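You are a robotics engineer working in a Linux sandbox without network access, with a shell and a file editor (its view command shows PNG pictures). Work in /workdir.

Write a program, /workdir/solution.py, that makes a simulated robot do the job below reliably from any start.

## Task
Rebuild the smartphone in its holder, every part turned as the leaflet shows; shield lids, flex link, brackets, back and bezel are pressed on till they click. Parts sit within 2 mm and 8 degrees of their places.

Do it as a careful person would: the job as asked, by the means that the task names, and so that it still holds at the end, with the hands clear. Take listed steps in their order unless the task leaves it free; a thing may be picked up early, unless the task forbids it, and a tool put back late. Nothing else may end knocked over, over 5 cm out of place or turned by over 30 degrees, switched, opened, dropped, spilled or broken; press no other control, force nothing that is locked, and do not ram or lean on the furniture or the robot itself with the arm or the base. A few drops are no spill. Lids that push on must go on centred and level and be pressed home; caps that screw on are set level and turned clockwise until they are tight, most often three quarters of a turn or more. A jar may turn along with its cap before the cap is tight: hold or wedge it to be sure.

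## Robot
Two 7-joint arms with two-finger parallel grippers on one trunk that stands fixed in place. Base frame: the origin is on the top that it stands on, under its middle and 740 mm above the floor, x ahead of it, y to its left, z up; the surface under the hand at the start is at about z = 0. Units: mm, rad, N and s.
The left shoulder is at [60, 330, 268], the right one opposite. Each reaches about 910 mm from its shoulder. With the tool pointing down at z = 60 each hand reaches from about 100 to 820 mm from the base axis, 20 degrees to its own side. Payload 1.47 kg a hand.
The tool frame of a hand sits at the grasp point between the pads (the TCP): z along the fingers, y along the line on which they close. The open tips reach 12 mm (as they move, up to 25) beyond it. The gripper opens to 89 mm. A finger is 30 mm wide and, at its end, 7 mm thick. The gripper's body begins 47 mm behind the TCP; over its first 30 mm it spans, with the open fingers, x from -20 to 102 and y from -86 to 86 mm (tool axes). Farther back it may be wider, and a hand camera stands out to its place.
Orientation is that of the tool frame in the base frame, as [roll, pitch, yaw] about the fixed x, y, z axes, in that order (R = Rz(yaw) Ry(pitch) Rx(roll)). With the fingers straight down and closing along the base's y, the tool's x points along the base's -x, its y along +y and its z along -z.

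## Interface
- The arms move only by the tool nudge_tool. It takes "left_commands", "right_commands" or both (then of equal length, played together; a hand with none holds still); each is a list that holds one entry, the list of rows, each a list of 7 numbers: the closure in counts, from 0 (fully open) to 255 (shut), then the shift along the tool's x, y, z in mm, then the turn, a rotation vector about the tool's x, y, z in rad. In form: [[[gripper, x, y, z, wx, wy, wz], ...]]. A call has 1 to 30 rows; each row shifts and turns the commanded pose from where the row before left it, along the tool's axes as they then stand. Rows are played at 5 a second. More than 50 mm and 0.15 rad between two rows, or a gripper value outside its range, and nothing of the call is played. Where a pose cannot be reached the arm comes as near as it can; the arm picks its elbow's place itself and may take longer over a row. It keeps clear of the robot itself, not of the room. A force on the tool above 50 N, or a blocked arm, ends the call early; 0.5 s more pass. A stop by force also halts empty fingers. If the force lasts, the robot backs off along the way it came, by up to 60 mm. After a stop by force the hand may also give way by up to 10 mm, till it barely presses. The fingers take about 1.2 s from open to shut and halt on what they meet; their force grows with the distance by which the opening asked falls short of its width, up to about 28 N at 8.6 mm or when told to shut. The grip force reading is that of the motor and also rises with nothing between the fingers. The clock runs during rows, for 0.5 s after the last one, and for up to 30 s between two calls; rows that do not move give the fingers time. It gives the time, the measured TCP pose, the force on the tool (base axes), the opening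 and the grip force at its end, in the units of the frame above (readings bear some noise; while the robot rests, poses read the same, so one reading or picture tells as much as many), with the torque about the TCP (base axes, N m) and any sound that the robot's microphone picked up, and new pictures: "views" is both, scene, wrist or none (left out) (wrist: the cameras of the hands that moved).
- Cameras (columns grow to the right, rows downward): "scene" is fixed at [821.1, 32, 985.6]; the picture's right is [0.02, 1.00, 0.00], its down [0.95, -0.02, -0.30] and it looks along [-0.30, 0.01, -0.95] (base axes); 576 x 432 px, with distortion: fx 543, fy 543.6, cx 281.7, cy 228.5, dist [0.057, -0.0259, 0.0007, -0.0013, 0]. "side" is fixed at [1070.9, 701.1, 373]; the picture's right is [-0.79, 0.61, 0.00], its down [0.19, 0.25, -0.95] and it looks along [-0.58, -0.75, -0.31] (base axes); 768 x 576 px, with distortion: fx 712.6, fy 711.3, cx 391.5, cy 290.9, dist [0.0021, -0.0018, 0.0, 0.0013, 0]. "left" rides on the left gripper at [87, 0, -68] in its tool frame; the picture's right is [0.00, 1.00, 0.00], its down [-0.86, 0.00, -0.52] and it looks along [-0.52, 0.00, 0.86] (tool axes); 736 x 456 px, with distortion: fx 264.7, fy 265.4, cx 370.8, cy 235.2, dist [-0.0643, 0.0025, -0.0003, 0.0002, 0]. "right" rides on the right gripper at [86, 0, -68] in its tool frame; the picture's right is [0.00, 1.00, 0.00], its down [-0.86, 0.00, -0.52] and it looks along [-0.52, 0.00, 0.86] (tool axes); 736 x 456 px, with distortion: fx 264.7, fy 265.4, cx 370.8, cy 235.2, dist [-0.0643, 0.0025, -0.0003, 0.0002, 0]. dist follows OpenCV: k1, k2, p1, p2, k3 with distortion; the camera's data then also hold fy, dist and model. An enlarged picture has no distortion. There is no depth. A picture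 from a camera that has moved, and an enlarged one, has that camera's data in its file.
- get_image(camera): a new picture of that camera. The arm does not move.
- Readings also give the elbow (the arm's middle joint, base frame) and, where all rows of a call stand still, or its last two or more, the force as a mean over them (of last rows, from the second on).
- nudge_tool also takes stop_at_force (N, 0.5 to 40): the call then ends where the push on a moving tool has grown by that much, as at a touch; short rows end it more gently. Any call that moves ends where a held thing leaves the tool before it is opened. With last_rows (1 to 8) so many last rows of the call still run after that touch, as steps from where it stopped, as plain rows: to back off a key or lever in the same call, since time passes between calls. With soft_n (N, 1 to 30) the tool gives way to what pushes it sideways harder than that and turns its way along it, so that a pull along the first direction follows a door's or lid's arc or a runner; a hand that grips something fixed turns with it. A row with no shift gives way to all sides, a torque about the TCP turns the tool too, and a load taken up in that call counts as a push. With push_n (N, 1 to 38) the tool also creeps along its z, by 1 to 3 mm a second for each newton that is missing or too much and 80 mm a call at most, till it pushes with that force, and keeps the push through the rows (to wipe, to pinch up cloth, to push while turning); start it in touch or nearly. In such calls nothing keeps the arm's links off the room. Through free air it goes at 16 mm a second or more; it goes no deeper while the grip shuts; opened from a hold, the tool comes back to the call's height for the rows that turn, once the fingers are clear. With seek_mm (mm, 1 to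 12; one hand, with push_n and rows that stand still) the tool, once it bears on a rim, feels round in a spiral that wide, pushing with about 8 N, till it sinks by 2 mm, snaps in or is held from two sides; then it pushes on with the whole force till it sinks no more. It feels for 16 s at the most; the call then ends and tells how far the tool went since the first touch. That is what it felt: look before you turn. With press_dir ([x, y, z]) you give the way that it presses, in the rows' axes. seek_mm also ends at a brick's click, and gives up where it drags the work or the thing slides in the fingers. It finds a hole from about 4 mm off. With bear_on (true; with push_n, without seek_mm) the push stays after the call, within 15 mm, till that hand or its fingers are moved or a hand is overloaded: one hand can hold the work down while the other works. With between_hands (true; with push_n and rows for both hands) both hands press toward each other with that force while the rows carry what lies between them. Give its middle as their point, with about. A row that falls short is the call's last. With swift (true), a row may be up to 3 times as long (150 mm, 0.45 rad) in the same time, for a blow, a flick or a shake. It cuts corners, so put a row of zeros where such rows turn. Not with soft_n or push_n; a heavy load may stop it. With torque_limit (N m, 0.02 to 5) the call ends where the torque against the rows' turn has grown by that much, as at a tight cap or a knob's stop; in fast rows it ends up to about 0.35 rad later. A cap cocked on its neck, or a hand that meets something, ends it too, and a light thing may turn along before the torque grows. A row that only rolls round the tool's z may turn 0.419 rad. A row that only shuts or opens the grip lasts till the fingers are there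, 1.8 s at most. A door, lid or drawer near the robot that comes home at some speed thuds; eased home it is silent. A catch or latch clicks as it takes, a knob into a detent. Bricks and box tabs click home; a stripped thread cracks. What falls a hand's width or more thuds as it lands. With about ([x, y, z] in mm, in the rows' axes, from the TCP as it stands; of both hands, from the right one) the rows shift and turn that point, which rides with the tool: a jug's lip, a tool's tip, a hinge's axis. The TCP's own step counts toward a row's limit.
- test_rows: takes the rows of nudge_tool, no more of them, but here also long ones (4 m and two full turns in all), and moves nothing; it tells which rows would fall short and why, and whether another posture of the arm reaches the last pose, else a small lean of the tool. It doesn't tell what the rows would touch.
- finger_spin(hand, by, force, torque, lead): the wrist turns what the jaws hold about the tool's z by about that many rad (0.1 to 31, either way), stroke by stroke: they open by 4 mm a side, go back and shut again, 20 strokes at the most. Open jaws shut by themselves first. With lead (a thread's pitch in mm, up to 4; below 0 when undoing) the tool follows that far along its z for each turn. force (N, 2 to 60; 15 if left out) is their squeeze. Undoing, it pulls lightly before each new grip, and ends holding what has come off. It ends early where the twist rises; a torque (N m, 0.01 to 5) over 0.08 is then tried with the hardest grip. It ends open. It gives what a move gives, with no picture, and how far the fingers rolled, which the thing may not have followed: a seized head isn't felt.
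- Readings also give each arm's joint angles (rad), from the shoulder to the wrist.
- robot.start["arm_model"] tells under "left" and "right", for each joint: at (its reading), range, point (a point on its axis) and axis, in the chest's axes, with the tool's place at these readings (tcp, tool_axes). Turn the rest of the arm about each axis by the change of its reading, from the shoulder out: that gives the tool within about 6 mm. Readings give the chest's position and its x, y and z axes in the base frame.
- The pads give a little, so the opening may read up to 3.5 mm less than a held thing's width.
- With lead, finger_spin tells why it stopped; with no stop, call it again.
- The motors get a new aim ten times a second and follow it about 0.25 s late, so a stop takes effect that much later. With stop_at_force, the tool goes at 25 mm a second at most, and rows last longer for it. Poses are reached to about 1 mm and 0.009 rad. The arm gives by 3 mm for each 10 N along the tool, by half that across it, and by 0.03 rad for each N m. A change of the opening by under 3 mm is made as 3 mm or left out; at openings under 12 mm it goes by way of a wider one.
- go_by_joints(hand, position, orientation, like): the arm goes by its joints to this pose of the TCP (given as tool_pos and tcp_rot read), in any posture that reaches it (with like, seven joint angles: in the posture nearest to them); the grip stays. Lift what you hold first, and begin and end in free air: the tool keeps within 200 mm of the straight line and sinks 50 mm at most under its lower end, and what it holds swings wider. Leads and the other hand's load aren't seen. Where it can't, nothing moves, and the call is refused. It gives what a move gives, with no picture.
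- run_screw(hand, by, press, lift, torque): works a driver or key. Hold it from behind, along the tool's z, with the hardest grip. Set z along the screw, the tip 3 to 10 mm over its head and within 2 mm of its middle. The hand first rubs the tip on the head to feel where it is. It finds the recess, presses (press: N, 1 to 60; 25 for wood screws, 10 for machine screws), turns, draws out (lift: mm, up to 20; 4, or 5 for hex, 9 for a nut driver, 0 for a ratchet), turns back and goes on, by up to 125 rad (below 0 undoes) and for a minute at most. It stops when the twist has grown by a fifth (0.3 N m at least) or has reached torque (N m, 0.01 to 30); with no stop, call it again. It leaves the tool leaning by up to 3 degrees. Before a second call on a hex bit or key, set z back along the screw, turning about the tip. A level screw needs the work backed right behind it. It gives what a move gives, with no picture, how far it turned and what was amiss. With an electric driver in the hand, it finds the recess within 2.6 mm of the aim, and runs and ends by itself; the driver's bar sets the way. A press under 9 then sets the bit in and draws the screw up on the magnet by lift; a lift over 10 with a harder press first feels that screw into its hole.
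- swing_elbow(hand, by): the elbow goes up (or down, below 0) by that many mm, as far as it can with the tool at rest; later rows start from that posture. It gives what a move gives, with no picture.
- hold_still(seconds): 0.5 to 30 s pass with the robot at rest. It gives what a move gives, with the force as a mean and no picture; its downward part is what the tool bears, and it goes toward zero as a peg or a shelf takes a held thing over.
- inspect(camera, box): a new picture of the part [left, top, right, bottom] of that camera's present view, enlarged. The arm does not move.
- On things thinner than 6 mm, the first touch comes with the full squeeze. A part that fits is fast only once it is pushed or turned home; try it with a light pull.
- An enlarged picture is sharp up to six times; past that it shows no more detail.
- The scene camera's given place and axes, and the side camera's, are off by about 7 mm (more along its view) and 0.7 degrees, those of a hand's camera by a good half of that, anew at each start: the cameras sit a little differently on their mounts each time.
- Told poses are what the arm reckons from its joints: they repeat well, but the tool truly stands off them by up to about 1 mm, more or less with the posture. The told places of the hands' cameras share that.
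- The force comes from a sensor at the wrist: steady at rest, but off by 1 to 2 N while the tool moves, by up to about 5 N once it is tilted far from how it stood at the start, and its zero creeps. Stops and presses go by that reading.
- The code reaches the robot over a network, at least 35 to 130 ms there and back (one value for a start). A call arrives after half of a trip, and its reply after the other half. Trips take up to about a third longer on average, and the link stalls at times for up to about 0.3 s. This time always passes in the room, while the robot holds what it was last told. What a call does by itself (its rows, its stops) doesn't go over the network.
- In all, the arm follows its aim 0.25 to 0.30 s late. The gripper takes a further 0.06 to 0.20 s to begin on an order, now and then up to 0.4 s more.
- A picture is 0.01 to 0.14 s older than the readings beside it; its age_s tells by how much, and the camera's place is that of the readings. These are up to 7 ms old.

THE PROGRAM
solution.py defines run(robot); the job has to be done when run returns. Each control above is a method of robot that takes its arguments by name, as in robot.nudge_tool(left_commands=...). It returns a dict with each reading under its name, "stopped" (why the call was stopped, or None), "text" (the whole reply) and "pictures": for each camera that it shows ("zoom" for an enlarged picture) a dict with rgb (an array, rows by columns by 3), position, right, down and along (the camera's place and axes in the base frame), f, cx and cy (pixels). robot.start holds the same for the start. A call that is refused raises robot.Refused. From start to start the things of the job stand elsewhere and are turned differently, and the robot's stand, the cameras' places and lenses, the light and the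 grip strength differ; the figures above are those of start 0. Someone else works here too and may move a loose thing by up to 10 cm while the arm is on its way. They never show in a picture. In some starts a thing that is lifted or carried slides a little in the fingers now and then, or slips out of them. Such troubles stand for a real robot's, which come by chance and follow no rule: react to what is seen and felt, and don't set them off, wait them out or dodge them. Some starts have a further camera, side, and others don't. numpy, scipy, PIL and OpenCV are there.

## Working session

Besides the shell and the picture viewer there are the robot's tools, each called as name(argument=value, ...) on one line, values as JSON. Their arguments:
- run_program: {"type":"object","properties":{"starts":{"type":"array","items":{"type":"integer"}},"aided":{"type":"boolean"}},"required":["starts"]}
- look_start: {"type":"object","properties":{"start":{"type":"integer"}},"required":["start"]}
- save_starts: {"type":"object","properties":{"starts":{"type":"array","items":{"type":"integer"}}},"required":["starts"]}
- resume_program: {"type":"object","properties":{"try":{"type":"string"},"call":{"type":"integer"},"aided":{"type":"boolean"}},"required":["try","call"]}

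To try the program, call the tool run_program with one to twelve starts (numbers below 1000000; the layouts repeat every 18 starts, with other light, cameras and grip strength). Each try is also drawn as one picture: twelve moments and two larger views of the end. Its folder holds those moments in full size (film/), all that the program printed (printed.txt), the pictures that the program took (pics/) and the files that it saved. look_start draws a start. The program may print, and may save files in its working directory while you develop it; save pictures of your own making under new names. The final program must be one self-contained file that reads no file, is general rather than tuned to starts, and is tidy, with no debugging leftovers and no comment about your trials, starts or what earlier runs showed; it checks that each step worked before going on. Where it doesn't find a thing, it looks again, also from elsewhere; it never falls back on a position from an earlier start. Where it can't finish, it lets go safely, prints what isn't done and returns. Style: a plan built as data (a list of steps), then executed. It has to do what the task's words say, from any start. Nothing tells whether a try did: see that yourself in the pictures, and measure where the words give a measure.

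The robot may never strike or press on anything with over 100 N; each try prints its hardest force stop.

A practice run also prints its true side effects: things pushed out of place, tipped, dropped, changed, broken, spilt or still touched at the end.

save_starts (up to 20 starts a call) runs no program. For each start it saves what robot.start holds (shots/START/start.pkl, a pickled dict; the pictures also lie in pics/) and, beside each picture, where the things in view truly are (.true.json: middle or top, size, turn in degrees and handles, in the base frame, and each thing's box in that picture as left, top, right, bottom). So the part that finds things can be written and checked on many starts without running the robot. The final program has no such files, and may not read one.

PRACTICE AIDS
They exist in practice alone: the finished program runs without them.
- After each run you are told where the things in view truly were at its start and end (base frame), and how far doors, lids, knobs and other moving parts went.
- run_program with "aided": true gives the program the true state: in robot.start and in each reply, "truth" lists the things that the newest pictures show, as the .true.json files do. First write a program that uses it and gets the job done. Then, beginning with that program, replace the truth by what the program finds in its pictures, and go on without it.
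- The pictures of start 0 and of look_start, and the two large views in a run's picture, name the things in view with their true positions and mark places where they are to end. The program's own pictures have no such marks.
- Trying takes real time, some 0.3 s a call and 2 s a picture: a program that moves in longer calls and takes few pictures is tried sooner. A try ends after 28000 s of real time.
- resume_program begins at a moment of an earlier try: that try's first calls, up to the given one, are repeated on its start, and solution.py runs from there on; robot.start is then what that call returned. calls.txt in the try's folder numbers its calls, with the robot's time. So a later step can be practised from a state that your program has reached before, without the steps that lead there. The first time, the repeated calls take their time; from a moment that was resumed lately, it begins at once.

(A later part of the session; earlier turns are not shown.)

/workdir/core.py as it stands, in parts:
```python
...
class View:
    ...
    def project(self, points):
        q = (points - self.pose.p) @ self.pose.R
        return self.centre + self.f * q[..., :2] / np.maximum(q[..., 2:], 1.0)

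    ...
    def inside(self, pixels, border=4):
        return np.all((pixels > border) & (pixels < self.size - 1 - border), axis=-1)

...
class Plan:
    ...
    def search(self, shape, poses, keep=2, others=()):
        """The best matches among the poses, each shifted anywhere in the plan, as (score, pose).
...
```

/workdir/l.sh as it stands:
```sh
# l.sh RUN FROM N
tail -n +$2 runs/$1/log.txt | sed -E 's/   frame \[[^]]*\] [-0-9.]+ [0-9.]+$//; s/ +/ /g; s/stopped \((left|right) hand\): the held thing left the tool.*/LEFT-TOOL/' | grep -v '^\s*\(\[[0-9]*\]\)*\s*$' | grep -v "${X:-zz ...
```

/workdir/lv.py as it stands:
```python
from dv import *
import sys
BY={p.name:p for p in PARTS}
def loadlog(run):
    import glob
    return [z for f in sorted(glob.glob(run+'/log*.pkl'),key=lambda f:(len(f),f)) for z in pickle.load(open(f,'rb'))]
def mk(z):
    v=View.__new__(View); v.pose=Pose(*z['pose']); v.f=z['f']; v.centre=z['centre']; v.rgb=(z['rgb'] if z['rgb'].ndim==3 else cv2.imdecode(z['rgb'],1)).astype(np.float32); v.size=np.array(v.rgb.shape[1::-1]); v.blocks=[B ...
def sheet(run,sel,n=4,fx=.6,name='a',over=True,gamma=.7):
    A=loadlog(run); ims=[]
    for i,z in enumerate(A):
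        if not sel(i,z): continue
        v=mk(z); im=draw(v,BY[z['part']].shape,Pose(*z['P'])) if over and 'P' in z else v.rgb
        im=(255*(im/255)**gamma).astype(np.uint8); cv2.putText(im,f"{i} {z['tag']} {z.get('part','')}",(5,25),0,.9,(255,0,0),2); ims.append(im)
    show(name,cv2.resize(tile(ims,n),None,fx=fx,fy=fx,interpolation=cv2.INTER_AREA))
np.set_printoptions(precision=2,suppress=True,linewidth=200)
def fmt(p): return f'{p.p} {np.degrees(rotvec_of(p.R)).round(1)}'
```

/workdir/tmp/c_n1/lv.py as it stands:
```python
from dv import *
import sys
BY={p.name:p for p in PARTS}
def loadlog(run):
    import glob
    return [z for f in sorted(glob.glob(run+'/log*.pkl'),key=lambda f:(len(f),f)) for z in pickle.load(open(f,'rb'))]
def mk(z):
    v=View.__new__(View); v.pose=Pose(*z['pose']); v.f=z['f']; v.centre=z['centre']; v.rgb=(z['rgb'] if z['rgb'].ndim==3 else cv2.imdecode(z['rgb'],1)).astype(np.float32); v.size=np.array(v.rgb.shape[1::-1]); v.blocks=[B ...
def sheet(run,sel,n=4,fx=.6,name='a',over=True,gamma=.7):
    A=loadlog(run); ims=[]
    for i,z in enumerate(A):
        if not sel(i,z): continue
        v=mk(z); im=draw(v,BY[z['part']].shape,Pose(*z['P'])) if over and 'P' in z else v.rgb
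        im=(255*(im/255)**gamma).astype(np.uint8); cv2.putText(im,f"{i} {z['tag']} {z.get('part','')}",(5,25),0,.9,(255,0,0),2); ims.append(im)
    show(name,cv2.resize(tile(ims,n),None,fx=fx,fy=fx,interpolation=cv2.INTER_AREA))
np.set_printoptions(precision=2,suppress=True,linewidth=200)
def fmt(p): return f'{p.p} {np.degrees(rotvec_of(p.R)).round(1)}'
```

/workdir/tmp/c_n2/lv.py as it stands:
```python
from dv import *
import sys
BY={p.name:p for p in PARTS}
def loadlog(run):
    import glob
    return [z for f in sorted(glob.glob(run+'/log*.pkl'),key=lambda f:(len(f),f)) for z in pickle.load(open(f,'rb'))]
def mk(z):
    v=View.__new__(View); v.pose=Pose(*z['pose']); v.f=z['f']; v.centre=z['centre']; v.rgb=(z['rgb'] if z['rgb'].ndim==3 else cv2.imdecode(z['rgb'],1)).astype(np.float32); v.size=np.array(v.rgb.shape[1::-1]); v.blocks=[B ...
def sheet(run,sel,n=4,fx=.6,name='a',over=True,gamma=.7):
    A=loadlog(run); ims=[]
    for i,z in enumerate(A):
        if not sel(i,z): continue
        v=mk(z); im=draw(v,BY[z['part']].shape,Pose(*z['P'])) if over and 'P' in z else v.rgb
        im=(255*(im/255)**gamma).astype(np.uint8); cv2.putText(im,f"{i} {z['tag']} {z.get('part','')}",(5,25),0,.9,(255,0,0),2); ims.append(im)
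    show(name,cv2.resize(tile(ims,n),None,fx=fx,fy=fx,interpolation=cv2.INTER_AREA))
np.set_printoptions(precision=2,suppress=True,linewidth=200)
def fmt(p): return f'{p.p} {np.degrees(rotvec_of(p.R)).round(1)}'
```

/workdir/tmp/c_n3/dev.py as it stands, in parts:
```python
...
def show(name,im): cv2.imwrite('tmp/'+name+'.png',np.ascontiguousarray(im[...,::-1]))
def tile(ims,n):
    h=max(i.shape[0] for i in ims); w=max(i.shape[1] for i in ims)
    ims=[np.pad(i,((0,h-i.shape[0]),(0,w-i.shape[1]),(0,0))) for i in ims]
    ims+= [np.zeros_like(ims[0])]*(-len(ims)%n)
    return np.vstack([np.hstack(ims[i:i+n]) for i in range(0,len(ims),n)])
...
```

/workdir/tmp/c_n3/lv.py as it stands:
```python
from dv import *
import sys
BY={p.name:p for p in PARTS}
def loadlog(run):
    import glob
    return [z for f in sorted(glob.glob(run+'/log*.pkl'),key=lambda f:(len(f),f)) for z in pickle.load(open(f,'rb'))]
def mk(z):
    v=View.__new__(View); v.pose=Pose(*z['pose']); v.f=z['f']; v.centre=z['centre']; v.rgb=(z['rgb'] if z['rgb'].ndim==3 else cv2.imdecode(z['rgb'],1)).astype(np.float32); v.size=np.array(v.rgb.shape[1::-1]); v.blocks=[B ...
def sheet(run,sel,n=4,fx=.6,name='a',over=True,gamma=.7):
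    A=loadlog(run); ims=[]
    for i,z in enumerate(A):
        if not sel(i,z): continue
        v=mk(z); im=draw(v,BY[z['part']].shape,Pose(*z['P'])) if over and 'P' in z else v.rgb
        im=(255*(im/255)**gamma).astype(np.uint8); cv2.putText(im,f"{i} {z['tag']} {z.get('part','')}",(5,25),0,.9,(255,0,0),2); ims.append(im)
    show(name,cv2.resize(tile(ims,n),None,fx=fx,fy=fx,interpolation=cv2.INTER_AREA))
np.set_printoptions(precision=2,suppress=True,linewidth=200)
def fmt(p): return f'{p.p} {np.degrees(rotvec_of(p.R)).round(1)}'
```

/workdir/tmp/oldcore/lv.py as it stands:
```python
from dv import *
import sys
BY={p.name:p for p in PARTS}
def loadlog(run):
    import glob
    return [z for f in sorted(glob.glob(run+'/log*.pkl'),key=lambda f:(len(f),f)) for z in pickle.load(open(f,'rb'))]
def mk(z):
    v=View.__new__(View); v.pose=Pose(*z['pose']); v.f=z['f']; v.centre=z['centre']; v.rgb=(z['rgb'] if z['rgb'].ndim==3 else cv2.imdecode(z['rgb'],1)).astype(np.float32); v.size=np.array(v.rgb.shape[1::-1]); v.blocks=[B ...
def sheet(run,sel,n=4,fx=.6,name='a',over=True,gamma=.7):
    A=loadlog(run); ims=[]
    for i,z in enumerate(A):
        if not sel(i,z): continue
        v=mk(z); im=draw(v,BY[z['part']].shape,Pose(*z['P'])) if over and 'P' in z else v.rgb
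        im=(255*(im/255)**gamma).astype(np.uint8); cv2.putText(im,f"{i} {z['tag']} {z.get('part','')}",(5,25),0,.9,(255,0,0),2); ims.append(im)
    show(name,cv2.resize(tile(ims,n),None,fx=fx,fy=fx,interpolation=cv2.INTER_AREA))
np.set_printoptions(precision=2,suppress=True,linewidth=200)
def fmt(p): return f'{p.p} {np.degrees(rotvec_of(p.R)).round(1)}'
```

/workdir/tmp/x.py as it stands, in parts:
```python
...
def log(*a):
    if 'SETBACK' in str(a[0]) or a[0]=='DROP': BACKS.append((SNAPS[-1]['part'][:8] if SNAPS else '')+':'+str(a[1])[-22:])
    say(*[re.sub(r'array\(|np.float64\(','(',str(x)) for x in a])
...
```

```bash
cd /workdir && cat tmp/v1.py | head -30; python tmp/v1.py 041_start61:65:66:67:68:70:75
```

```text
from lv import *
def grasp_img(z,gamma=.7):
    v=mk(z); im=draw(v,BY[z['part']].shape,Pose(*z['P'])); im=np.ascontiguousarray((255*(np.clip(im,0,255)/255)**gamma).astype(np.uint8))
    G=Pose(*z['G']); w=z['w']
    for s in(-1,1):
        q=G([(x,s*(w/2+y),tip_length(w)) for x,y in((-16,0),(16,0),(16,9.5 if w else 5.7),(-16,9.5 if w else 5.7))]); cv2.polylines(im,[v.project(q).astype(np.int32)],True,(255,0,255),1)
    return im
if __name__=='__main__':
    ims=[]
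    for a in sys.argv[1:]:
        r,*idx=a.split(':'); A=loadlog(f'runs/{r}')
        for i in idx:
            z=A[int(i)]
            if z['tag']=='clutter': im=grasp_img(z)
            else:
                v=mk(z); im=draw(v,BY[z['part']].shape,Pose(*z['P'])) if 'P' in z and 'part' in z and z['tag']!='close' else v.rgb
                im=(255*(np.clip(im,0,255)/255)**.7).astype(np.uint8)
            im=np.ascontiguousarray(im); cv2.putText(im,f"{r[-7:]} {i} {z['tag']} {z.get('part','')}",(5,25),0,.8,(255,0,0),2); ims.append(im)
    n=2 if len(ims)<=4 else 3
    show('a',cv2.resize(tile(ims,n),None,fx=1 if n==2 else .72,fy=1 if n==2 else .72,interpolation=cv2.INTER_AREA))
```

View /workdir/tmp/a.png

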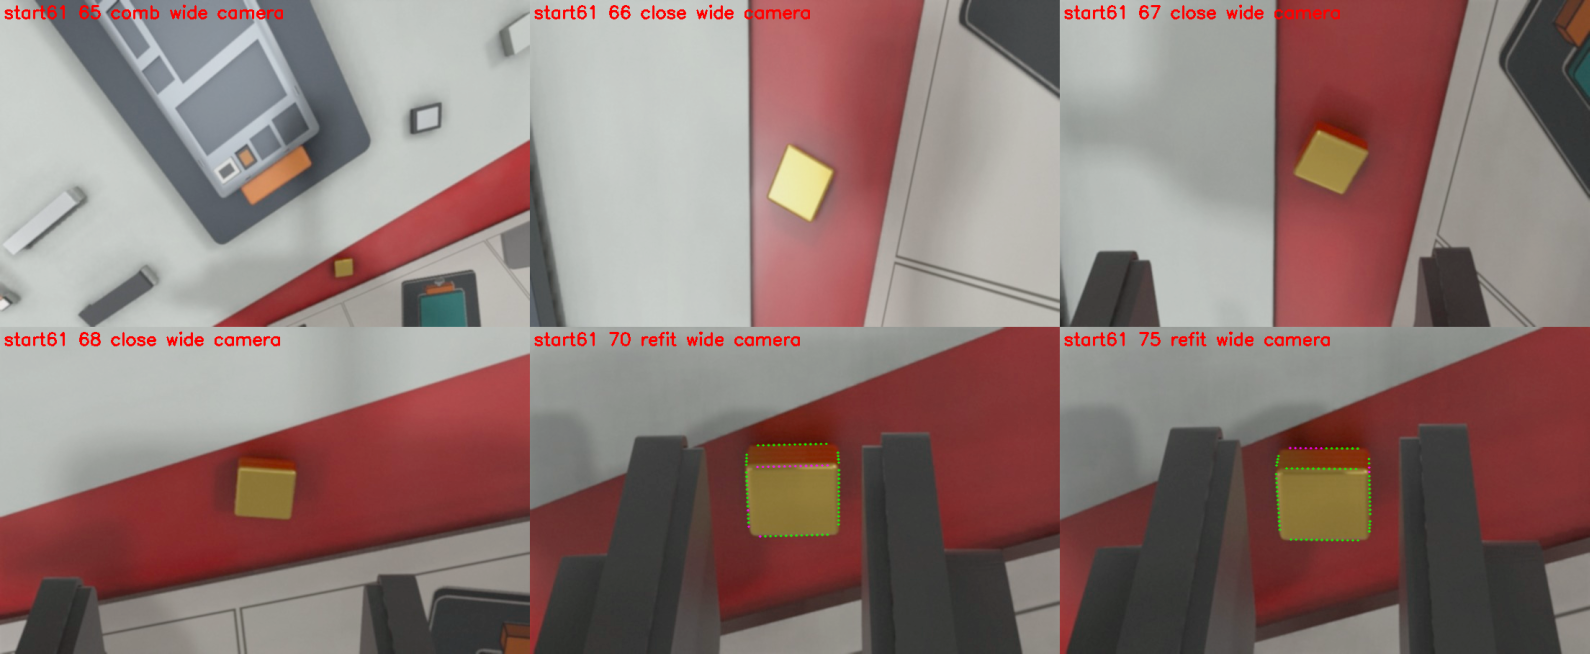

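```bash
cd /workdir && W=230 sh l.sh 041_start62 392 32; W=200 sh l.sh 041_start63 32 60
```

```text
== antenna 1086.5
[173][174] close antenna [363.61 -11.96 7.85] [('antenna', ([363.24, -10.08, 7.24]), 0, (0.99), (0.0))]
 choose left costs [0.0, -1.0] 0.86 w 8 tool [-0. -4.5 26.24] [ 127.3 -127.3 -0. ] seat True lift 0.7 -inf tips False
[175][176] refit [-0.09 -0.34 -0. ] 1.0
 touch True -0.45 [-0.7 1.2 2.4]
 depth error -0.27
[177] refit [-0.05 0.05 -0. ] 0.98
 shut 8.0 20.4 [ 0. 0.3 -0.2]
 held [-0.07 0.05 -0. ] [0.43 0.09 0.04] 1.0 8.0
[178] TEXT 1114.9 LEFT-TOOL
SETBACK the left arm was stopped: LEFT-TOOL
== antenna 1118.1
[179]comb [508.98 -56.4 4.19] [(([471., -49., 18.]), 132, (0.95), 0.0), (([475., -51., 35.]), 139, (0.93), 0.0), (([506., -14., 36.]), 122, (0.86), 0.0), (([471., -48., 19.]), 158, (0.86), 0.0), (([470., -49., 19.]), 147, (0.81), 
[180][181][182] close antenna [471.04 -48.56 18.45] [('antenna', ([471.21, -48.16, 20.57]), 127, (0.65), 0.0)]
 hopeless [24.88, 37.11]
SETBACK the fingers cannot get at it
== antenna 1180.2
[183][184][185] close antenna [471.21 -48.16 20.57] [('antenna', ([471.48, -48.42, 18.08]), 180, (0.76), 0.0)]
 hopeless [24.54, 41.85]
SETBACK the fingers cannot get at it
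== antenna 1209.7
[186][187][188] close antenna [471.48 -48.42 18.08] [('antenna', ([471.5 , -48.62, 18.17]), 176, (0.82), 0.0)]
 hopeless [24.03, 40.43]
SETBACK the fingers cannot get at it
== antenna 1239.0
[189][190][191] close antenna [471.5 -48.62 18.17] [('antenna', ([471.67, -48.59, 19.02]), 180, (0.76), 0.0)]
 hopeless [22.66, 39.01]
SETBACK the fingers cannot get at it
== antenna 1269.2
[192][193][194] close antenna [471.67 -48.59 19.02] [('antenna', ([470.56, -47.82, 19.27]), 75, (0.56), 0.0)]
 hopeless [23.48, 38.58]
SETBACK the fingers cannot get at it
== earpiece 232.2
[42][43] close earpiece [ 452.95 -141.69 3.56] []
[44] close earpiece [ 452.95 -141.69 3.56] [('earpiece', ([ 453.64, -141.27, 10.27]), 141, (0.45), 0.0)]
[45][46] close earpiece [ 453.25 -259.94 6.46] []
[47] close earpiece [ 453.25 -259.94 6.46] [('earpiece', ([ 454.21, -261. , 8.59]), 123, (0.41), 0.0)]
[48][49] close earpiece [ 658.6 -345.97 5.14] [('earpiece', ([ 660.06, -344.86, 1.03]), 0, (0.27), (0.0))]
[50] close earpiece [ 658.6 -345.97 5.14] [('earpiece', ([ 659.87, -345.12, 6.6 ]), 92, (0.49), 0.0), ('large shi', ([ 668. , -344.99, 16.5 ]), 66, (0.18), 0.0)]
[51]survey -345.4218716790023 68 [('wide came', ([ 657., -253.]), (0.95)), ('front cam', ([ 472., -327.]), (0.84)), ('battery', ([ 565., -271.]), (0.78))]
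[57][58] close earpiece [601.17 140.76 5.39] []
[59] close earpiece [601.17 140.76 5.39] [('earpiece', ([609.16, 139.41, 8.39]), 90, (0.42), 0.0)]
[60][61] close earpiece [606.69 257.45 5.81] []
[62] close earpiece [606.69 257.45 5.81] [('earpiece', ([604.49, 259.15, 11.32]), 175, (0.63), 0.0), ('small shi', ([603.95, 249.95, 8.94]), 119, (0.11), 0.0)]
 choose left costs [0.67] 0.58 w 12.0 tool [ -0.68 12.05 -20.49] [ 5.2 -2.7 90. ] seat False lift 0.0 0.0 tips True
[63][64] refit [ 0.02 -0.13 -0. ] 0.43
 touch False -1.9 [-0.2 -0.3 -0.2]
 depth error 0.46
 shut 12.0 5.3 [0.4 0. 0.1]
SETBACK the fingers lost it
== earpiece 411.1
[65][66][67] close earpiece [604.49 259.15 11.32] [('earpiece', ([604.61, 259.08, 11.32]), 175, (0.57), (0.05))]
 choose left costs [0.72] 0.63 w 12.0 tool [ -1.02 11.78 -19.97] [ 5.5 -1.5 90. ] seat False lift 0.0 0.0 tips True
[68][69] refit [ 0.05 -0.14 -0. ] 0.58
 touch False -1.65 [-0.2 -0.2 0.2]
 depth error 0.14
 shut 12.0 6.0 [0.1 0.1 0.2]
SETBACK the fingers lost it
== earpiece 445.9
[70][71][72] close earpiece [604.61 259.08 11.32] [('earpiece', ([604.5 , 259.38, 11.54]), 177, (0.61), (0.1))]
 choose left costs [2.93] 0.57 w 12.0 tool [ -0.57 -12.71 -19.73] [ -3.5 -1.3 -90. ] seat False lift 0.0 0.0 tips True
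[73][74] refit [-0.07 -0.21 0. ] 0.59
 touch False -1.89 [-0.2 0.2 0.5]
 depth error -0.49
 shut 12.0 5.8 [ 0.5 -0.3 0.1]
SETBACK the fingers lost it
== earpiece 476.4
[75][76][77] close earpiece [604.5 259.38 11.54] [('earpiece', ([604.4 , 259.21, 11.57]), 176, (0.61), 0.15000000000000002)]
[78]survey 259.3836821025819 70 [('back', ([454., 320.]), (0.92)), ('bezel', ([595., 331.]), (0.78)), ('vibration', ([348., 266.]), (0.76)), ('flex link', ([479., 210.]), (0.73))]
[84][85][86] close earpiece [ 454.05 -198.87 5.42] [('earpiece', ([ 453.71, -197.99, 7.82]), 89, (0.42), (0.0))]
[87][88][89] close earpiece [673.83 -24.77 6.71] [('earpiece', ([675.05, -23.72, 4.11]), 90, (0.47), (0.0))]
[90][91][92] close earpiece [ 394.69 -202.01 5.26] [('earpiece', ([ 390.81, -201.45, 10.85]), 117, (0.37), (0.0))]
[93][94][95] close earpiece [ 452.95 -141.69 3.56] [('earpiece', ([ 454.18, -141.23, 8.85]), 167, (0.43), (0.0))]
[96][97][98] close earpiece [ 453.31 -259.4 6.53] [('earpiece', ([ 454.5 , -260.75, 11.36]), 150, (0.41), (0.0))]
[99][100][101] close earpiece [ 392.91 -259.81 4.41] [('earpiece', ([ 393.6 , -259.77, 6.92]), 86, (0.37), (0.0))]
[102]comb [487.34 -64.09 3.14] [(([ 454., -143., 7.]), 147, (0.97), (0.0)), (([549., -94., 34.]), 104, (0.81), (0.0)), (([549., -94., 34.]), 76, (0.81), (0.0)), (([ 454., -142., 6.]), 168, (0.78), (0.
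[103][104][105] close earpiece [ 453.73 -143.04 6.63] [('earpiece', ([ 454.13, -141.38, 8.46]), 168, (0.4), (0.0))]
[106][107][108] close earpiece [601.17 140.76 5.39] [('earpiece', ([609.3 , 139.45, 9.13]), 89, (0.52), (0.0))]
 choose left costs [2.54] 0.55 w 12.0 tool [ 0.36 23.68 14.42] [ 69.4 -70.4 68.2] seat False lift 0.0 0.0 tips True
[109][110] refit [0.49 0.09 0. ] 0.37
 touch True 0.56 [-1.3 0.1 3. ]
 depth error 0.0
 shut 12.0 5.0 [-0.4 -0.5 0.4]
SETBACK the fingers lost it
== earpiece 731.5
[111][112][113] close earpiece [609.3 139.45 9.13] [('earpiece', ([609.45, 139.46, 8.79]), 90, (0.48), (0.05))]
[114]survey 259.7915265945902 71 [('back', ([455., 320.]), (0.91)), ('bezel', ([596., 330.]), (0.8)), ('flex link', ([479., 210.]), (0.79)), ('vibration', ([348., 266.]), (0.77))]
[120][121][122] close earpiece [548.73 -94.34 33.59] [('earpiece', ([547.36, -95.3 , 32.57]), 93, (0.22), (0.0))]
[123][124][125] close earpiece [ 454.05 -198.87 5.42] [('earpiece', ([ 457.31, -201.35, 7.73]), 89, (0.44), (0.0))]
[126][127][128] close earpiece [673.83 -24.77 6.71] [('earpiece', ([675.26, -23.92, 4.49]), 91, (0.64), (0.0))]
 choose right costs [5.14, 8.0] 0.55 w 9.0 tool [-23.59 0.39 12.28] [126.2 -1.1 127.4] seat False lift 0.0 0.0 tips True
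[129] jump cost 3.4 [([ 0.47, 0.97, 0. , 1.01, 0. , 1.16, -0.96])] [676.68 -14.02 77. ]
```

```bash
cd /workdir && python tmp/v1.py 041_start62:180:181:182 041_start63:87:88:89:61:62:108
```

```text
(no output)
```

View /workdir/tmp/a.png

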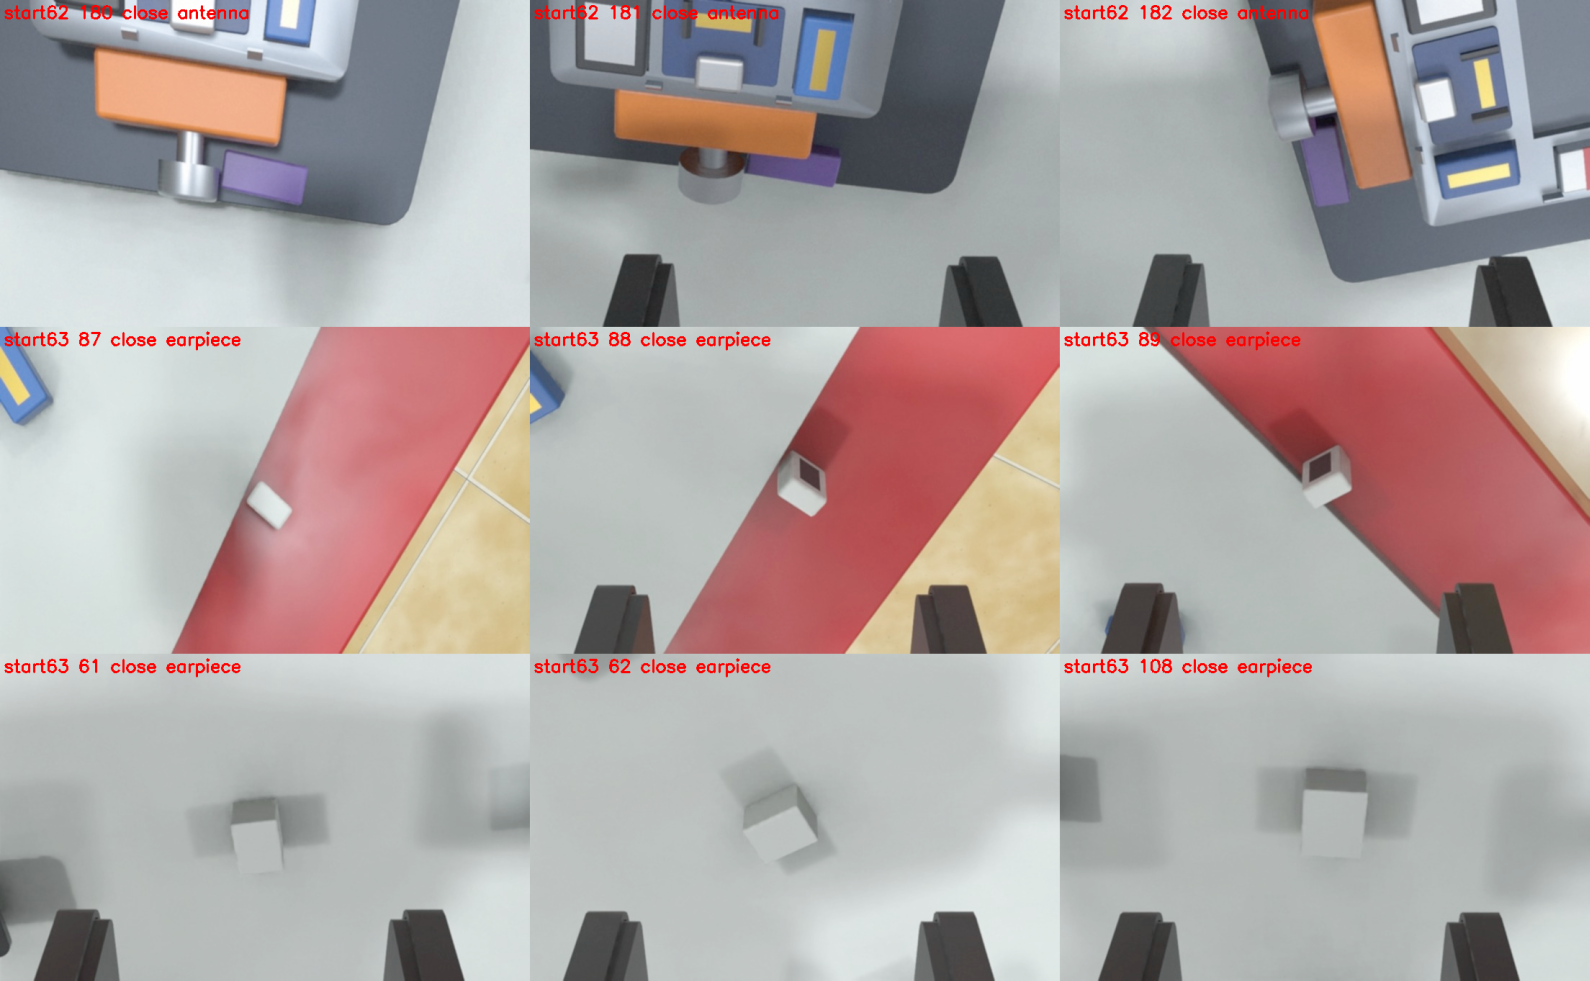

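```bash
cd /workdir && W=170 sh l.sh 041_start59 87 75 | grep -v "steer\|resight" | grep -n "688\|687\|689\|survey\|choose\|aside\|swept\|==" | cut -c1-190 | head -40; echo; W=200 sh l.sh 041_start57 643 12; W=200 sh l.sh 041_start58 631 12;  W=200 sh l.sh 041_start65 581 16
```

```text
1:== wide camera 354.1
5:[67] close wide camera [686.98 16.14 5.05] [('wide came', ([687.86, 14.17, 2.01]), 180, (0.68), 0.0)]
6: choose left costs [1.51] 0.5 w 12.0 tool [ -0.01 -11.49 -21.38] [ -0. 0. -90.] seat False lift 0.0 0.0 tips True
11: aside 10.9 [627.29 189.56 29.47] [ 74.8 -87.6 54. ] [15.45 96.77 0. ]
13: swept None
14:== wide camera 474.2
18: choose left costs [0.02, -3.0] 2.93 w 12 tool [10.5 0. 26.58] [ 0. 180. 0.] seat True lift 2.6 -inf tips False
30:== main camera 537.8
32: choose left costs [1.5, 0.28] 2.93 w 14 tool [10.5 -0. 26.63] [180. -0. 0.] seat True lift 2.6 -inf tips False
48:== charging board 591.4
50: choose left costs [2.59, -0.61] 1.97 w 22 tool [ 0. 7.5 25.32] [ 127.3 -127.3 -0. ] seat True lift 1.8 -inf tips False

== silver bracket 1442.7
[256][257][258] close silver bracket [416.83 153.06 16.8 ] [('silver br', ([416.74, 152.8 , 16.1 ]), 0, (0.63), (0.0))]
 choose left costs [0.09, -3.82] 0.91 w 59.4 tool [ 0. 6. 22.79] [127.3 127.3 0. ] seat True lift 0.2 -inf tips False
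[259][260] refit [0.35 0.25 0. ] 0.59
 touch True -0.04 [-0.6 0.8 3.2]
 depth error -0.42
[261] refit [ 0.05 -0.29 0. ] 0.62
 shut 57.6 1.3 [-1.8 0.9 5.6]
SETBACK the fingers lost it
== silver bracket 1487.3
[262][263][264] close silver bracket [416.74 152.8 16.1 ] [('silver br', ([416.74, 153.04, 16.08]), 0, (0.81), (0.05))]
 choose left costs [0.09, -3.82] 0.91 w 59.4 tool [-0. -6. 22.29] [ 127.3 -127.3 -0. ] seat True lift 0.7 -inf tips False
== flex link 1304.0
[225][226] close flex link [480.06 310.23 14.81] [('flex link', ([480.38, 309.75, 14.86]), 0, (0.95), (0.0))]
 choose left costs [0.0, -4.0] 2.57 w 11 tool [-0. 30.75 24.55] [ 127.3 -127.3 -0. ] seat True lift 2.4 -4.0 tips False
[227][228] refit [ 0.08 0.07 -0. ] 0.97
 touch True 0.12 [-0.4 -0.4 2.8]
 depth error -0.04
[229] refit [-0.21 0.02 -0. ] 0.9
 shut 8.4 0.0 [-1.2 -0.5 5.3]
SETBACK the fingers lost it
== flex link 1332.4
[230][231][232] close flex link [480.38 309.75 14.86] [('flex link', ([480.46, 309.41, 14.52]), 0, (0.94), (0.05))]
 choose left costs [0.0, -4.0] 3.07 w 11 tool [ 0. -30.75 24.05] [127.3 127.3 0. ] seat True lift 2.9 -3.5 tips False
== large shield lid 1328.3
[217][218] close large shield lid [610.45 -29.71 12.12] [('large shi', ([609.73, -29.74, 14.22]), 0, (0.75), (0.0))]
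[219] close large shield lid [610.45 -29.71 12.12] [('large shi', ([609.69, -29.79, 14.29]), 1, (0.72), (0.0))]
 choose right costs [0.03, -1.0] 2.31 w 20 tool [-0. -6. 24.85] [ 127.3 -127.3 -0. ] seat True lift 2.2 -inf tips False
[220][221] refit [0.03 0.1 0. ] 0.8
 touch True 0.87 [-2.3 -1.1 3. ]
 depth error 0.18
[222] refit [ 0.79 -0.06 -0. ] 0.92
 TEXT 1359.9 stopped in row 1 (right hand): the held thing left the tool; the commanded pose is now the measured one
 shut 15.2 0.1 [-1.9 0. 1.9]
SETBACK the fingers lost it
== large shield lid 1363.1
[223][224][225] close large shield lid [609.69 -29.79 14.29] [('large shi', ([609.75, -33.92, 12.27]), 88, (0.4), (0.05))]
[226]survey -29.794851078076803 51 [('large shi', ([394., -40.]), (0.41))]
[230][231][232] close large shield lid [394.23 -40.23 11.57] [('large shi', ([394.78, -38.88, 11.23]), 134, (0.36), (0.0))]
[233][234][235] close large shield lid [ 656.65 -247.25 12.49] [('large shi', ([ 665.25, -244.49, 8.03]), 124, (0.35), (0.0))]
```

```bash
cd /workdir && W=200 sh l.sh 041_start58 42 14; W=200 sh l.sh 041_start62 315 24;  cat tmp/dbg.py tmp/mkreg.py; cat src/d_0kin.py | head -30
```

```text
SETBACK the right arm was stopped: LEFT-TOOL
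== earpiece 256.1
[46]comb [425.53 120.85 4.32] [(([424., 121., 33.]), 131, (0.96), 0.0), (([424., 121., 34.]), 129, (0.95), 0.0), (([422., 122., 21.]), 156, (0.95), 0.0), (([424., 121., 34.]), 132, (0.95), 0.0), (([42
[47][48][49] close earpiece [424.03 121.13 33.22] [('earpiece', ([423.59, 120.99, 32.56]), 166, (0.82), 0.0), ('black bra', ([442.91, 132.36, 22.22]), 90, (-0.08), 0.0)]
 on frame [0.87 2.03 6.62] [-96.7 143.8 20.7] 0.98
 choose left costs [1.13] 1.13 w 12.0 tool [ -4.9 13.18 -18.62] [16. 3. 90.3] seat False lift 0.0 0.0 tips True
[50][51] refit [0.18 0.37 0. ] 0.74
 depth error -0.64
 shut 11.5 17.6 [-0.6 0. 2.5]
 TEXT 324.7 stopped in row 2 (left hand): the held thing left the tool; the commanded pose is now the measured one
SETBACK the fingers lost it
== earpiece 327.6
[52][53][54] close earpiece [423.59 120.99 32.56] [('earpiece', ([424.24, 120.62, 32.69]), 166, (0.77), (0.05))]
 on frame [0.18 1.71 6.52] [-94. 140.8 10.6] 0.96
== vibration unit 763.8
[129][130] close vibration unit [ 455.38 -260.44 8.36] []
[131] close vibration unit [ 455.38 -260.44 8.36] [('vibration', ([ 455.08, -260.26, 8.28]), 119, (0.63), 0.0)]
 choose right costs [1.24] 0.52 w 10.0 tool [ 0.19 25.44 -0.13] [ 47.2 -47.8 80.4] seat False lift 0.0 0.0 tips True
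[132] posture off [ 0.14 0.01 0.04 2.52 -0. 0.61 -2.96] [-0.42 0.01 0.6 2.52 -0.01 0.61 -2.95]
[133] refit [ 3.48 -0.14 -0. ] 0.8
 touch True 2.96 [-0.8 -0.3 2.6]
 depth error -0.22
 shut 10.0 4.6 [ 0.1 2. -0.2]
SETBACK the fingers lost it
== vibration unit 802.0
[134][135][136] close vibration unit [ 455.08 -260.26 8.28] [('vibration', ([ 454.89, -260.35, 8.04]), 120, (0.48), (0.05))]
[137]survey -260.2618118431047 63 [('small shi', ([ 610., -190.]), (0.96)), ('fingerpri', ([ 579., -228.]), (0.88)), ('main boar', ([ 530., -170.]), (0.85)), ('battery', ([ 565., -270.]), (0.78))]
[142][143][144] close vibration unit [362.03 288.74 7.15] [('vibration', ([362.05, 288.82, 6.74]), 0, (0.91), (0.0))]
 choose left costs [1.5, 0.68] 1.53 w 10 tool [ -0. -10.5 25.82] [127.3 127.3 0. ] seat True lift 1.2 -inf tips False
[145][146] refit [ 0.26 -0.32 0. ] 0.98
 touch True 0.29 [-1.1 0.2 3. ]
 depth error 0.18
[147] refit [-0.04 0.04 0. ] 0.96
 shut 10.0 17.7 [-0.3 -0.1 0.1]
 held [-0.08 -0.02 -0. ] [-0.02 0.41 -0.19] 0.95 10.0
[148] TEXT 877.3 LEFT-TOOL
SETBACK the left arm was stopped: LEFT-TOOL
== vibration unit 880.2
import sys; sys.path.insert(0,'tmp')
from regcmp import *
import core
for i in map(int,sys.argv[1:]):
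    c=cases[i]; st=stock_of(c); b=st.bench; part=BY[c['part']]; V=[mk(z) for z in c['views']]; place=c['place']
    blocks=b.built(b.frame) if b.on_holder(place,30) else []
    print(i,c['part'],place,len(V),c['truth'] and c['truth']['centre'])
    for band in (LEVEL,*ASKEW):
        print('  ',np.round(band,1),[(s.middle.round(1).tolist(),round(np.degrees(s.pose.tilt)),round(float(s.score),2),round(colour_score(V,part.shape,s.pose,blocks),2),round(float(s.marks),2)) for s in recognise(V,part,place,14,band,blocks,3,b.mat*b.on_holder(place,40))])
from lv import *
import glob,re,collections
cases=[]
for r in sorted(glob.glob('runs/039_*')+glob.glob('runs/040_*')):
    try: A=loadlog(r); S=pickle.load(open(r+'/snaps.pkl','rb'))
    except Exception as e: print(r,e); continue
    if not A: continue
    at={}; k=-1
    for l in open(r+'/log.txt'):
        if re.match(r'(\[\d+\])*== ',l): k+=1
        m=re.match(r'((\[\d+\])+)',l)
        if m:
            for n in re.findall(r'\d+',m.group(1)): at[int(n)]=k
    groups=[]
    for i,z in enumerate(A):
        if z['tag']=='close':
            if groups and groups[-1][-1]==i-1 and np.allclose(A[i-1]['P'][0],z['P'][0]) and len(groups[-1])<3: groups[-1].append(i)
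            else: groups.append([i])
    for g in groups:
        if len(g)<2 or at.get(g[0],-1)<0 or at[g[0]]>=len(S): continue
        z=A[g[0]]; s=S[at[g[0]]]
        t=next((A[i]['truth'] for i in g if 'truth' in A[i]),None)
        tool=Pose(*z['tool'])
        cases.append(dict(run=r[5:],g=g,part=z['part'],place=Pose(*z['P'])(BY[z['part']].shape.middle),truth=t,views=[A[i] for i in g],frames=[Pose(*a[3]) for a in s['arms']],arm=s['arm'],leaf=s['leaf'],seated=s['seated']))
for c in cases: c['frames']=[(f.p,f.R) for f in c['frames']]
pickle.dump(cases,open('tmp/reg.pkl','wb'))
C=collections.Counter()
for c in cases:
    t=c['truth']; near=t and np.hypot(*(np.array(t['centre'])-c['place'])[:2])<16
    C[len(c['views']),'none' if not t else ('odd' if t['tilt']>4 else 'flat') if near else 'far']+=1
print(C)


# ---------------------------------------------------------------- an arm's joints
# Links are stood in for by balls (x, y, z, radius): the left upper arm from its shoulder, the hand from the TCP.

UPPER_ARM = np.array([(-8, -70, 0, 70), *((0, -45, z, 68) for z in range(0, 151, 25)),
                      *((0, 0, z, 55) for z in range(100, 301, 25))])
HAND = np.array([*((x, y, z, radius) for x, z, radius in ((0, -55, 22), (78, -72, 26)) for y in (-30, 0, 30)),
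                 (0, -20, -105, 40), (0, 20, -105, 40), (0, 0, -160, 48), (0, 0, -235, 60)])
WRIST_RADIUS = 65.0


class Chain:
    """The kinematics of one arm, from the robot's own description of it."""

    def __init__(self, start, side):
        model, chest = start["arm_model"][side], Pose(start["chest position"], np.transpose(start["chest axes"]))
        self.points, self.axes = chest(model["point"]), unit(np.array(model["axis"]) @ chest.R.T)
        self.at, self.limits = np.array(model["at"]), np.array(model["range"])
        self.rest = chest @ Pose(model["tcp"], Rotation.from_matrix(np.transpose(model["tool_axes"])).as_matrix())
        self.shoulder, self.sign = self.points[1], np.sign(self.points[1][1])

    def shifts(self, joints):
        """How each link has moved from where the description has it."""
        turns = [turn(axis * angle) for axis, angle in zip(self.axes, joints - self.at)]
        return [*itertools.accumulate((Pose(p - R @ p, R) for p, R in zip(self.points, turns)), Pose.__matmul__)]

    def tool(self, joints):
        return self.shifts(joints)[-1] @ self.rest
```

```bash
cd /workdir && grep -h "== " runs/041_start59/log.txt | sed -E 's/^(\[[0-9]+\])*//' | tr '\n' ';' | cut -c1-900; echo; python - <<'E'
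import re,glob,numpy as np,collections
E=collections.defaultdict(list)
for r in sorted(glob.glob('runs/041_*')):
    part=None;seat=False
    for l in open(r+'/log.txt'):
        m=re.search(r'== (.*) [\d.]+$',l)
        if m: part=m[1]
        if ' choose ' in l: seat='seat True' in l
        m=re.search(r'  touch True (\S+) \[(.*)\]',l)
        if m and seat: E[part].append(float(m[1]))
for k,v in E.items(): print(k,np.round(np.mean(v),2),np.round(np.std(v),2),min(v),max(v))
E
```

```text
== earpiece 233.2;== front camera 306.3;== wide camera 354.1;== wide camera 474.2;== main camera 537.8;== charging board 591.4;== headphone jack 642.4;== ringer 683.5;== vibration unit 736.2;== antenna 779.2;== antenna 3552.1;== fingerprint sensor 3595.3;== main board 3656.8;== battery 3709.3;== small shield lid 3757.9;== large shield lid 3828.3;== flex link 3889.0;== black bracket 3954.9;== silver bracket 4039.9;== back 4117.1;== bezel 4200.1;

earpiece 0.29 0.23 -0.15 0.71
front camera 0.28 0.26 -0.12 0.7
wide camera 0.36 0.34 -0.2 1.0
main camera 0.44 0.41 -0.24 1.22
charging board 0.14 0.27 -0.4 0.49
headphone jack 0.24 0.48 -0.42 1.47
ringer 0.21 0.24 -0.11 0.59
vibration unit 0.15 0.39 -0.67 0.72
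antenna 0.2 0.43 -0.65 0.76
fingerprint sensor 0.2 0.25 -0.15 0.71
main board 0.09 0.31 -0.36 0.61
battery 0.29 0.24 -0.21 0.6
small shield lid 0.21 0.29 -0.4 0.75
large shield lid 0.49 0.22 0.11 0.87
flex link 0.33 0.17 0.03 0.63
black bracket 0.17 0.27 -0.3 0.55
silver bracket 0.24 0.36 -0.12 0.92
back 0.24 0.47 -0.6 1.1
bezel 0.18 0.28 -0.21 0.79
```

```bash
cd /workdir && n=$(grep -n "== antenna" runs/041_start59/log.txt | head -1 | cut -d: -f1); W=170 sh l.sh 041_start59 $n 100 | grep -n "532\|53[0-9]\.\|survey\|choose\|==" | cut -c1-170 | head -24; grep -m4 "^\(\[[0-9]*\]\)*survey" runs/041_start59/log.txt | cut -c1-420
```

```text
1:== antenna 779.2
8:[145]survey 299.23106432056676 58 [('silver br', ([465., 240.]), (0.92)), ('black bra', ([400., 240.]), (0.69)), ('flex link', ([480., 310.]), (0.65))]
21:[168]comb [533.05 81.43 4.34] [(([590., 57., 19.]), 125, (0.76), 0.0), (([591., 54., 23.]), 161, (0.71), 0.0), (([583., 54., 19.]), 180, (0.53), 0.0), (([590., 54., 18
34:[187]survey 330 57 [('silver br', ([465., 240.]), (0.84)), ('back', ([455., 421.]), (0.83)), ('bezel', ([596., 431.]), (0.83)), ('flex link', ([480., 310.]), (0.66)), 
41:[201]survey 110 57 []
52:[220]survey 550 57 []
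59:[235]survey -110 57 [('fingerpri', ([ 633., -153.]), (0.98)), ('small shi', ([610., -91.]), (0.97)), ('large shi', ([610., -30.]), (0.94)), ('main boar', ([530., -70.]
66:[251]survey -330 56 []
79:[275]survey -550 56 []
86:[290]survey 299.23106432056676 56 [('silver br', ([465., 240.]), (0.97)), ('black bra', ([400., 240.]), (0.76)), ('flex link', ([480., 310.]), (0.65))]
93:[304]comb [533.05 81.43 4.34] [(([591., 54., 23.]), 161, (0.7), 0.0), (([590., 54., 20.]), 120, (0.6), 0.0), (([590., 54., 18.]), 180, (0.51), 0.0), (([583., 54., 19.]
[2]survey 110 6 [('main came', ([348., 126.]), (0.86)), ('silver br', ([596., 135.]), (0.55)), ('flex link', ([299., 151.]), (0.42)), ('small shi', ([705.,  43.]), (0.36)), ('battery', ([572.,  74.]), (0.34)), ('earpiece', ([464., 210.]), (0.32))]
[7]survey 330 23 [('ringer', ([367., 282.]), (0.95)), ('silver br', ([465., 240.]), (0.85)), ('back', ([454., 421.]), (0.84)), ('bezel', ([596., 431.]), (0.83)), ('vibration', ([635., 395.]), (0.81)), ('earpiece', ([370., 239.]), (0.78)), ('charging ', ([546., 240.]), (0.72)), ('black bra', ([400., 240.]), (0.71)), ('flex link', ([480., 310.]), (0.65)), ('small shi', ([604., 241.]), (0.53)), ('antenna', ([608., 299.]
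[13]survey 550 30 [('headphone', ([580., 470.]), (0.92)), ('large shi', ([514., 459.]), (0.4)), ('main boar', ([713., 441.]), (0.38))]
[19]survey -110 47 [('fingerpri', ([ 633., -152.]), (0.98)), ('small shi', ([610., -90.]), (0.97)), ('large shi', ([611., -30.]), (0.93)), ('front cam', ([ 591., -220.]), (0.84)), ('battery', ([ 565., -171.]), (0.79)), ('main boar', ([530., -70.]), (0.73))]
```

```bash
cd /workdir && n=$(grep -n "== antenna" runs/041_start59/log.txt | tail -1 | cut -d: -f1); W=200 sh l.sh 041_start59 $((n-12)) 14; cat > tmp/q.py <<'E'
from lv import *
A=loadlog('runs/041_start59')
ims=[]
P=np.array([532,-108,7.])
for i,z in enumerate(A[:40]):
    if z['tag'] in('over','zoom'):
        v=mk(z); px=v.project(P)
        if v.inside(px):
            im=np.ascontiguousarray(np.clip(v.rgb,0,255).astype(np.uint8))
            cv2.circle(im,tuple(px.astype(int)),25,(255,0,0),1)
            for s in z['spots']: cv2.circle(im,tuple(v.project(s).astype(int)),3,(0,255,0),1)
            cv2.putText(im,f"{i} {z['tag']}",(5,25),0,.8,(255,0,0),2); ims.append(im)
show('a',tile(ims[:2],2))
E
PYTHONPATH=$PYTHONPATH:. python tmp/q.py
```

```text
[523] close antenna [607.58 366.18 6.92] [('antenna', ([608.37, 360.55, 22.27]), 92, (0.37), 0.0), ('large shi', ([605.7 , 369.38, 13.11]), 110, (0.23), 0.0)]
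[524][525] close antenna [666.14 533.7 6.52] []
[526] close antenna [666.14 533.7 6.52] [('antenna', ([666.05, 518.15, 2.03]), 180, (0.13), 0.0)]
[527]survey 10 53 [('small shi', ([610., -90.]), (0.97)), ('large shi', ([611., -30.]), (0.85)), ('main boar', ([530., -69.]), (0.68))]
[532][533] close antenna [ 532. -107.12 7.77] [('antenna', ([ 531.95, -108.55, 6.16]), 0, (0.97), 0.0)]
 choose right costs [1.48, 26.74] 1.24 w 20.0 tool [13.04 -0.01 26.45] [ -0. 180. 0.] seat False lift 0.0 0.0 tips False
[534][535] refit [ 0.08 -0.03 0. ] 0.93
 touch True 0.3 [-0.2 -1.2 2.6]
 depth error 0.22
 shut 19.9 18.1 [ 0.2 -0.8 0.2]
 aside 7.05 [ 472.45 -205.85 30.32] [178.1 26.2 0. ] [ 0. -0. -0.]
 down True [ 0.35 0.35 -0.32] [-0.5 -1.1 2.5] [ 0.35 0.25 -0.05 2.4 0.03 0.5 -0.02]
== antenna 3552.1
[536][537] close antenna [ 485.37 -201.65 6.1 ] [('antenna', ([ 485.43, -201.85, 6.24]), 0, (0.97), (0.0))]
```

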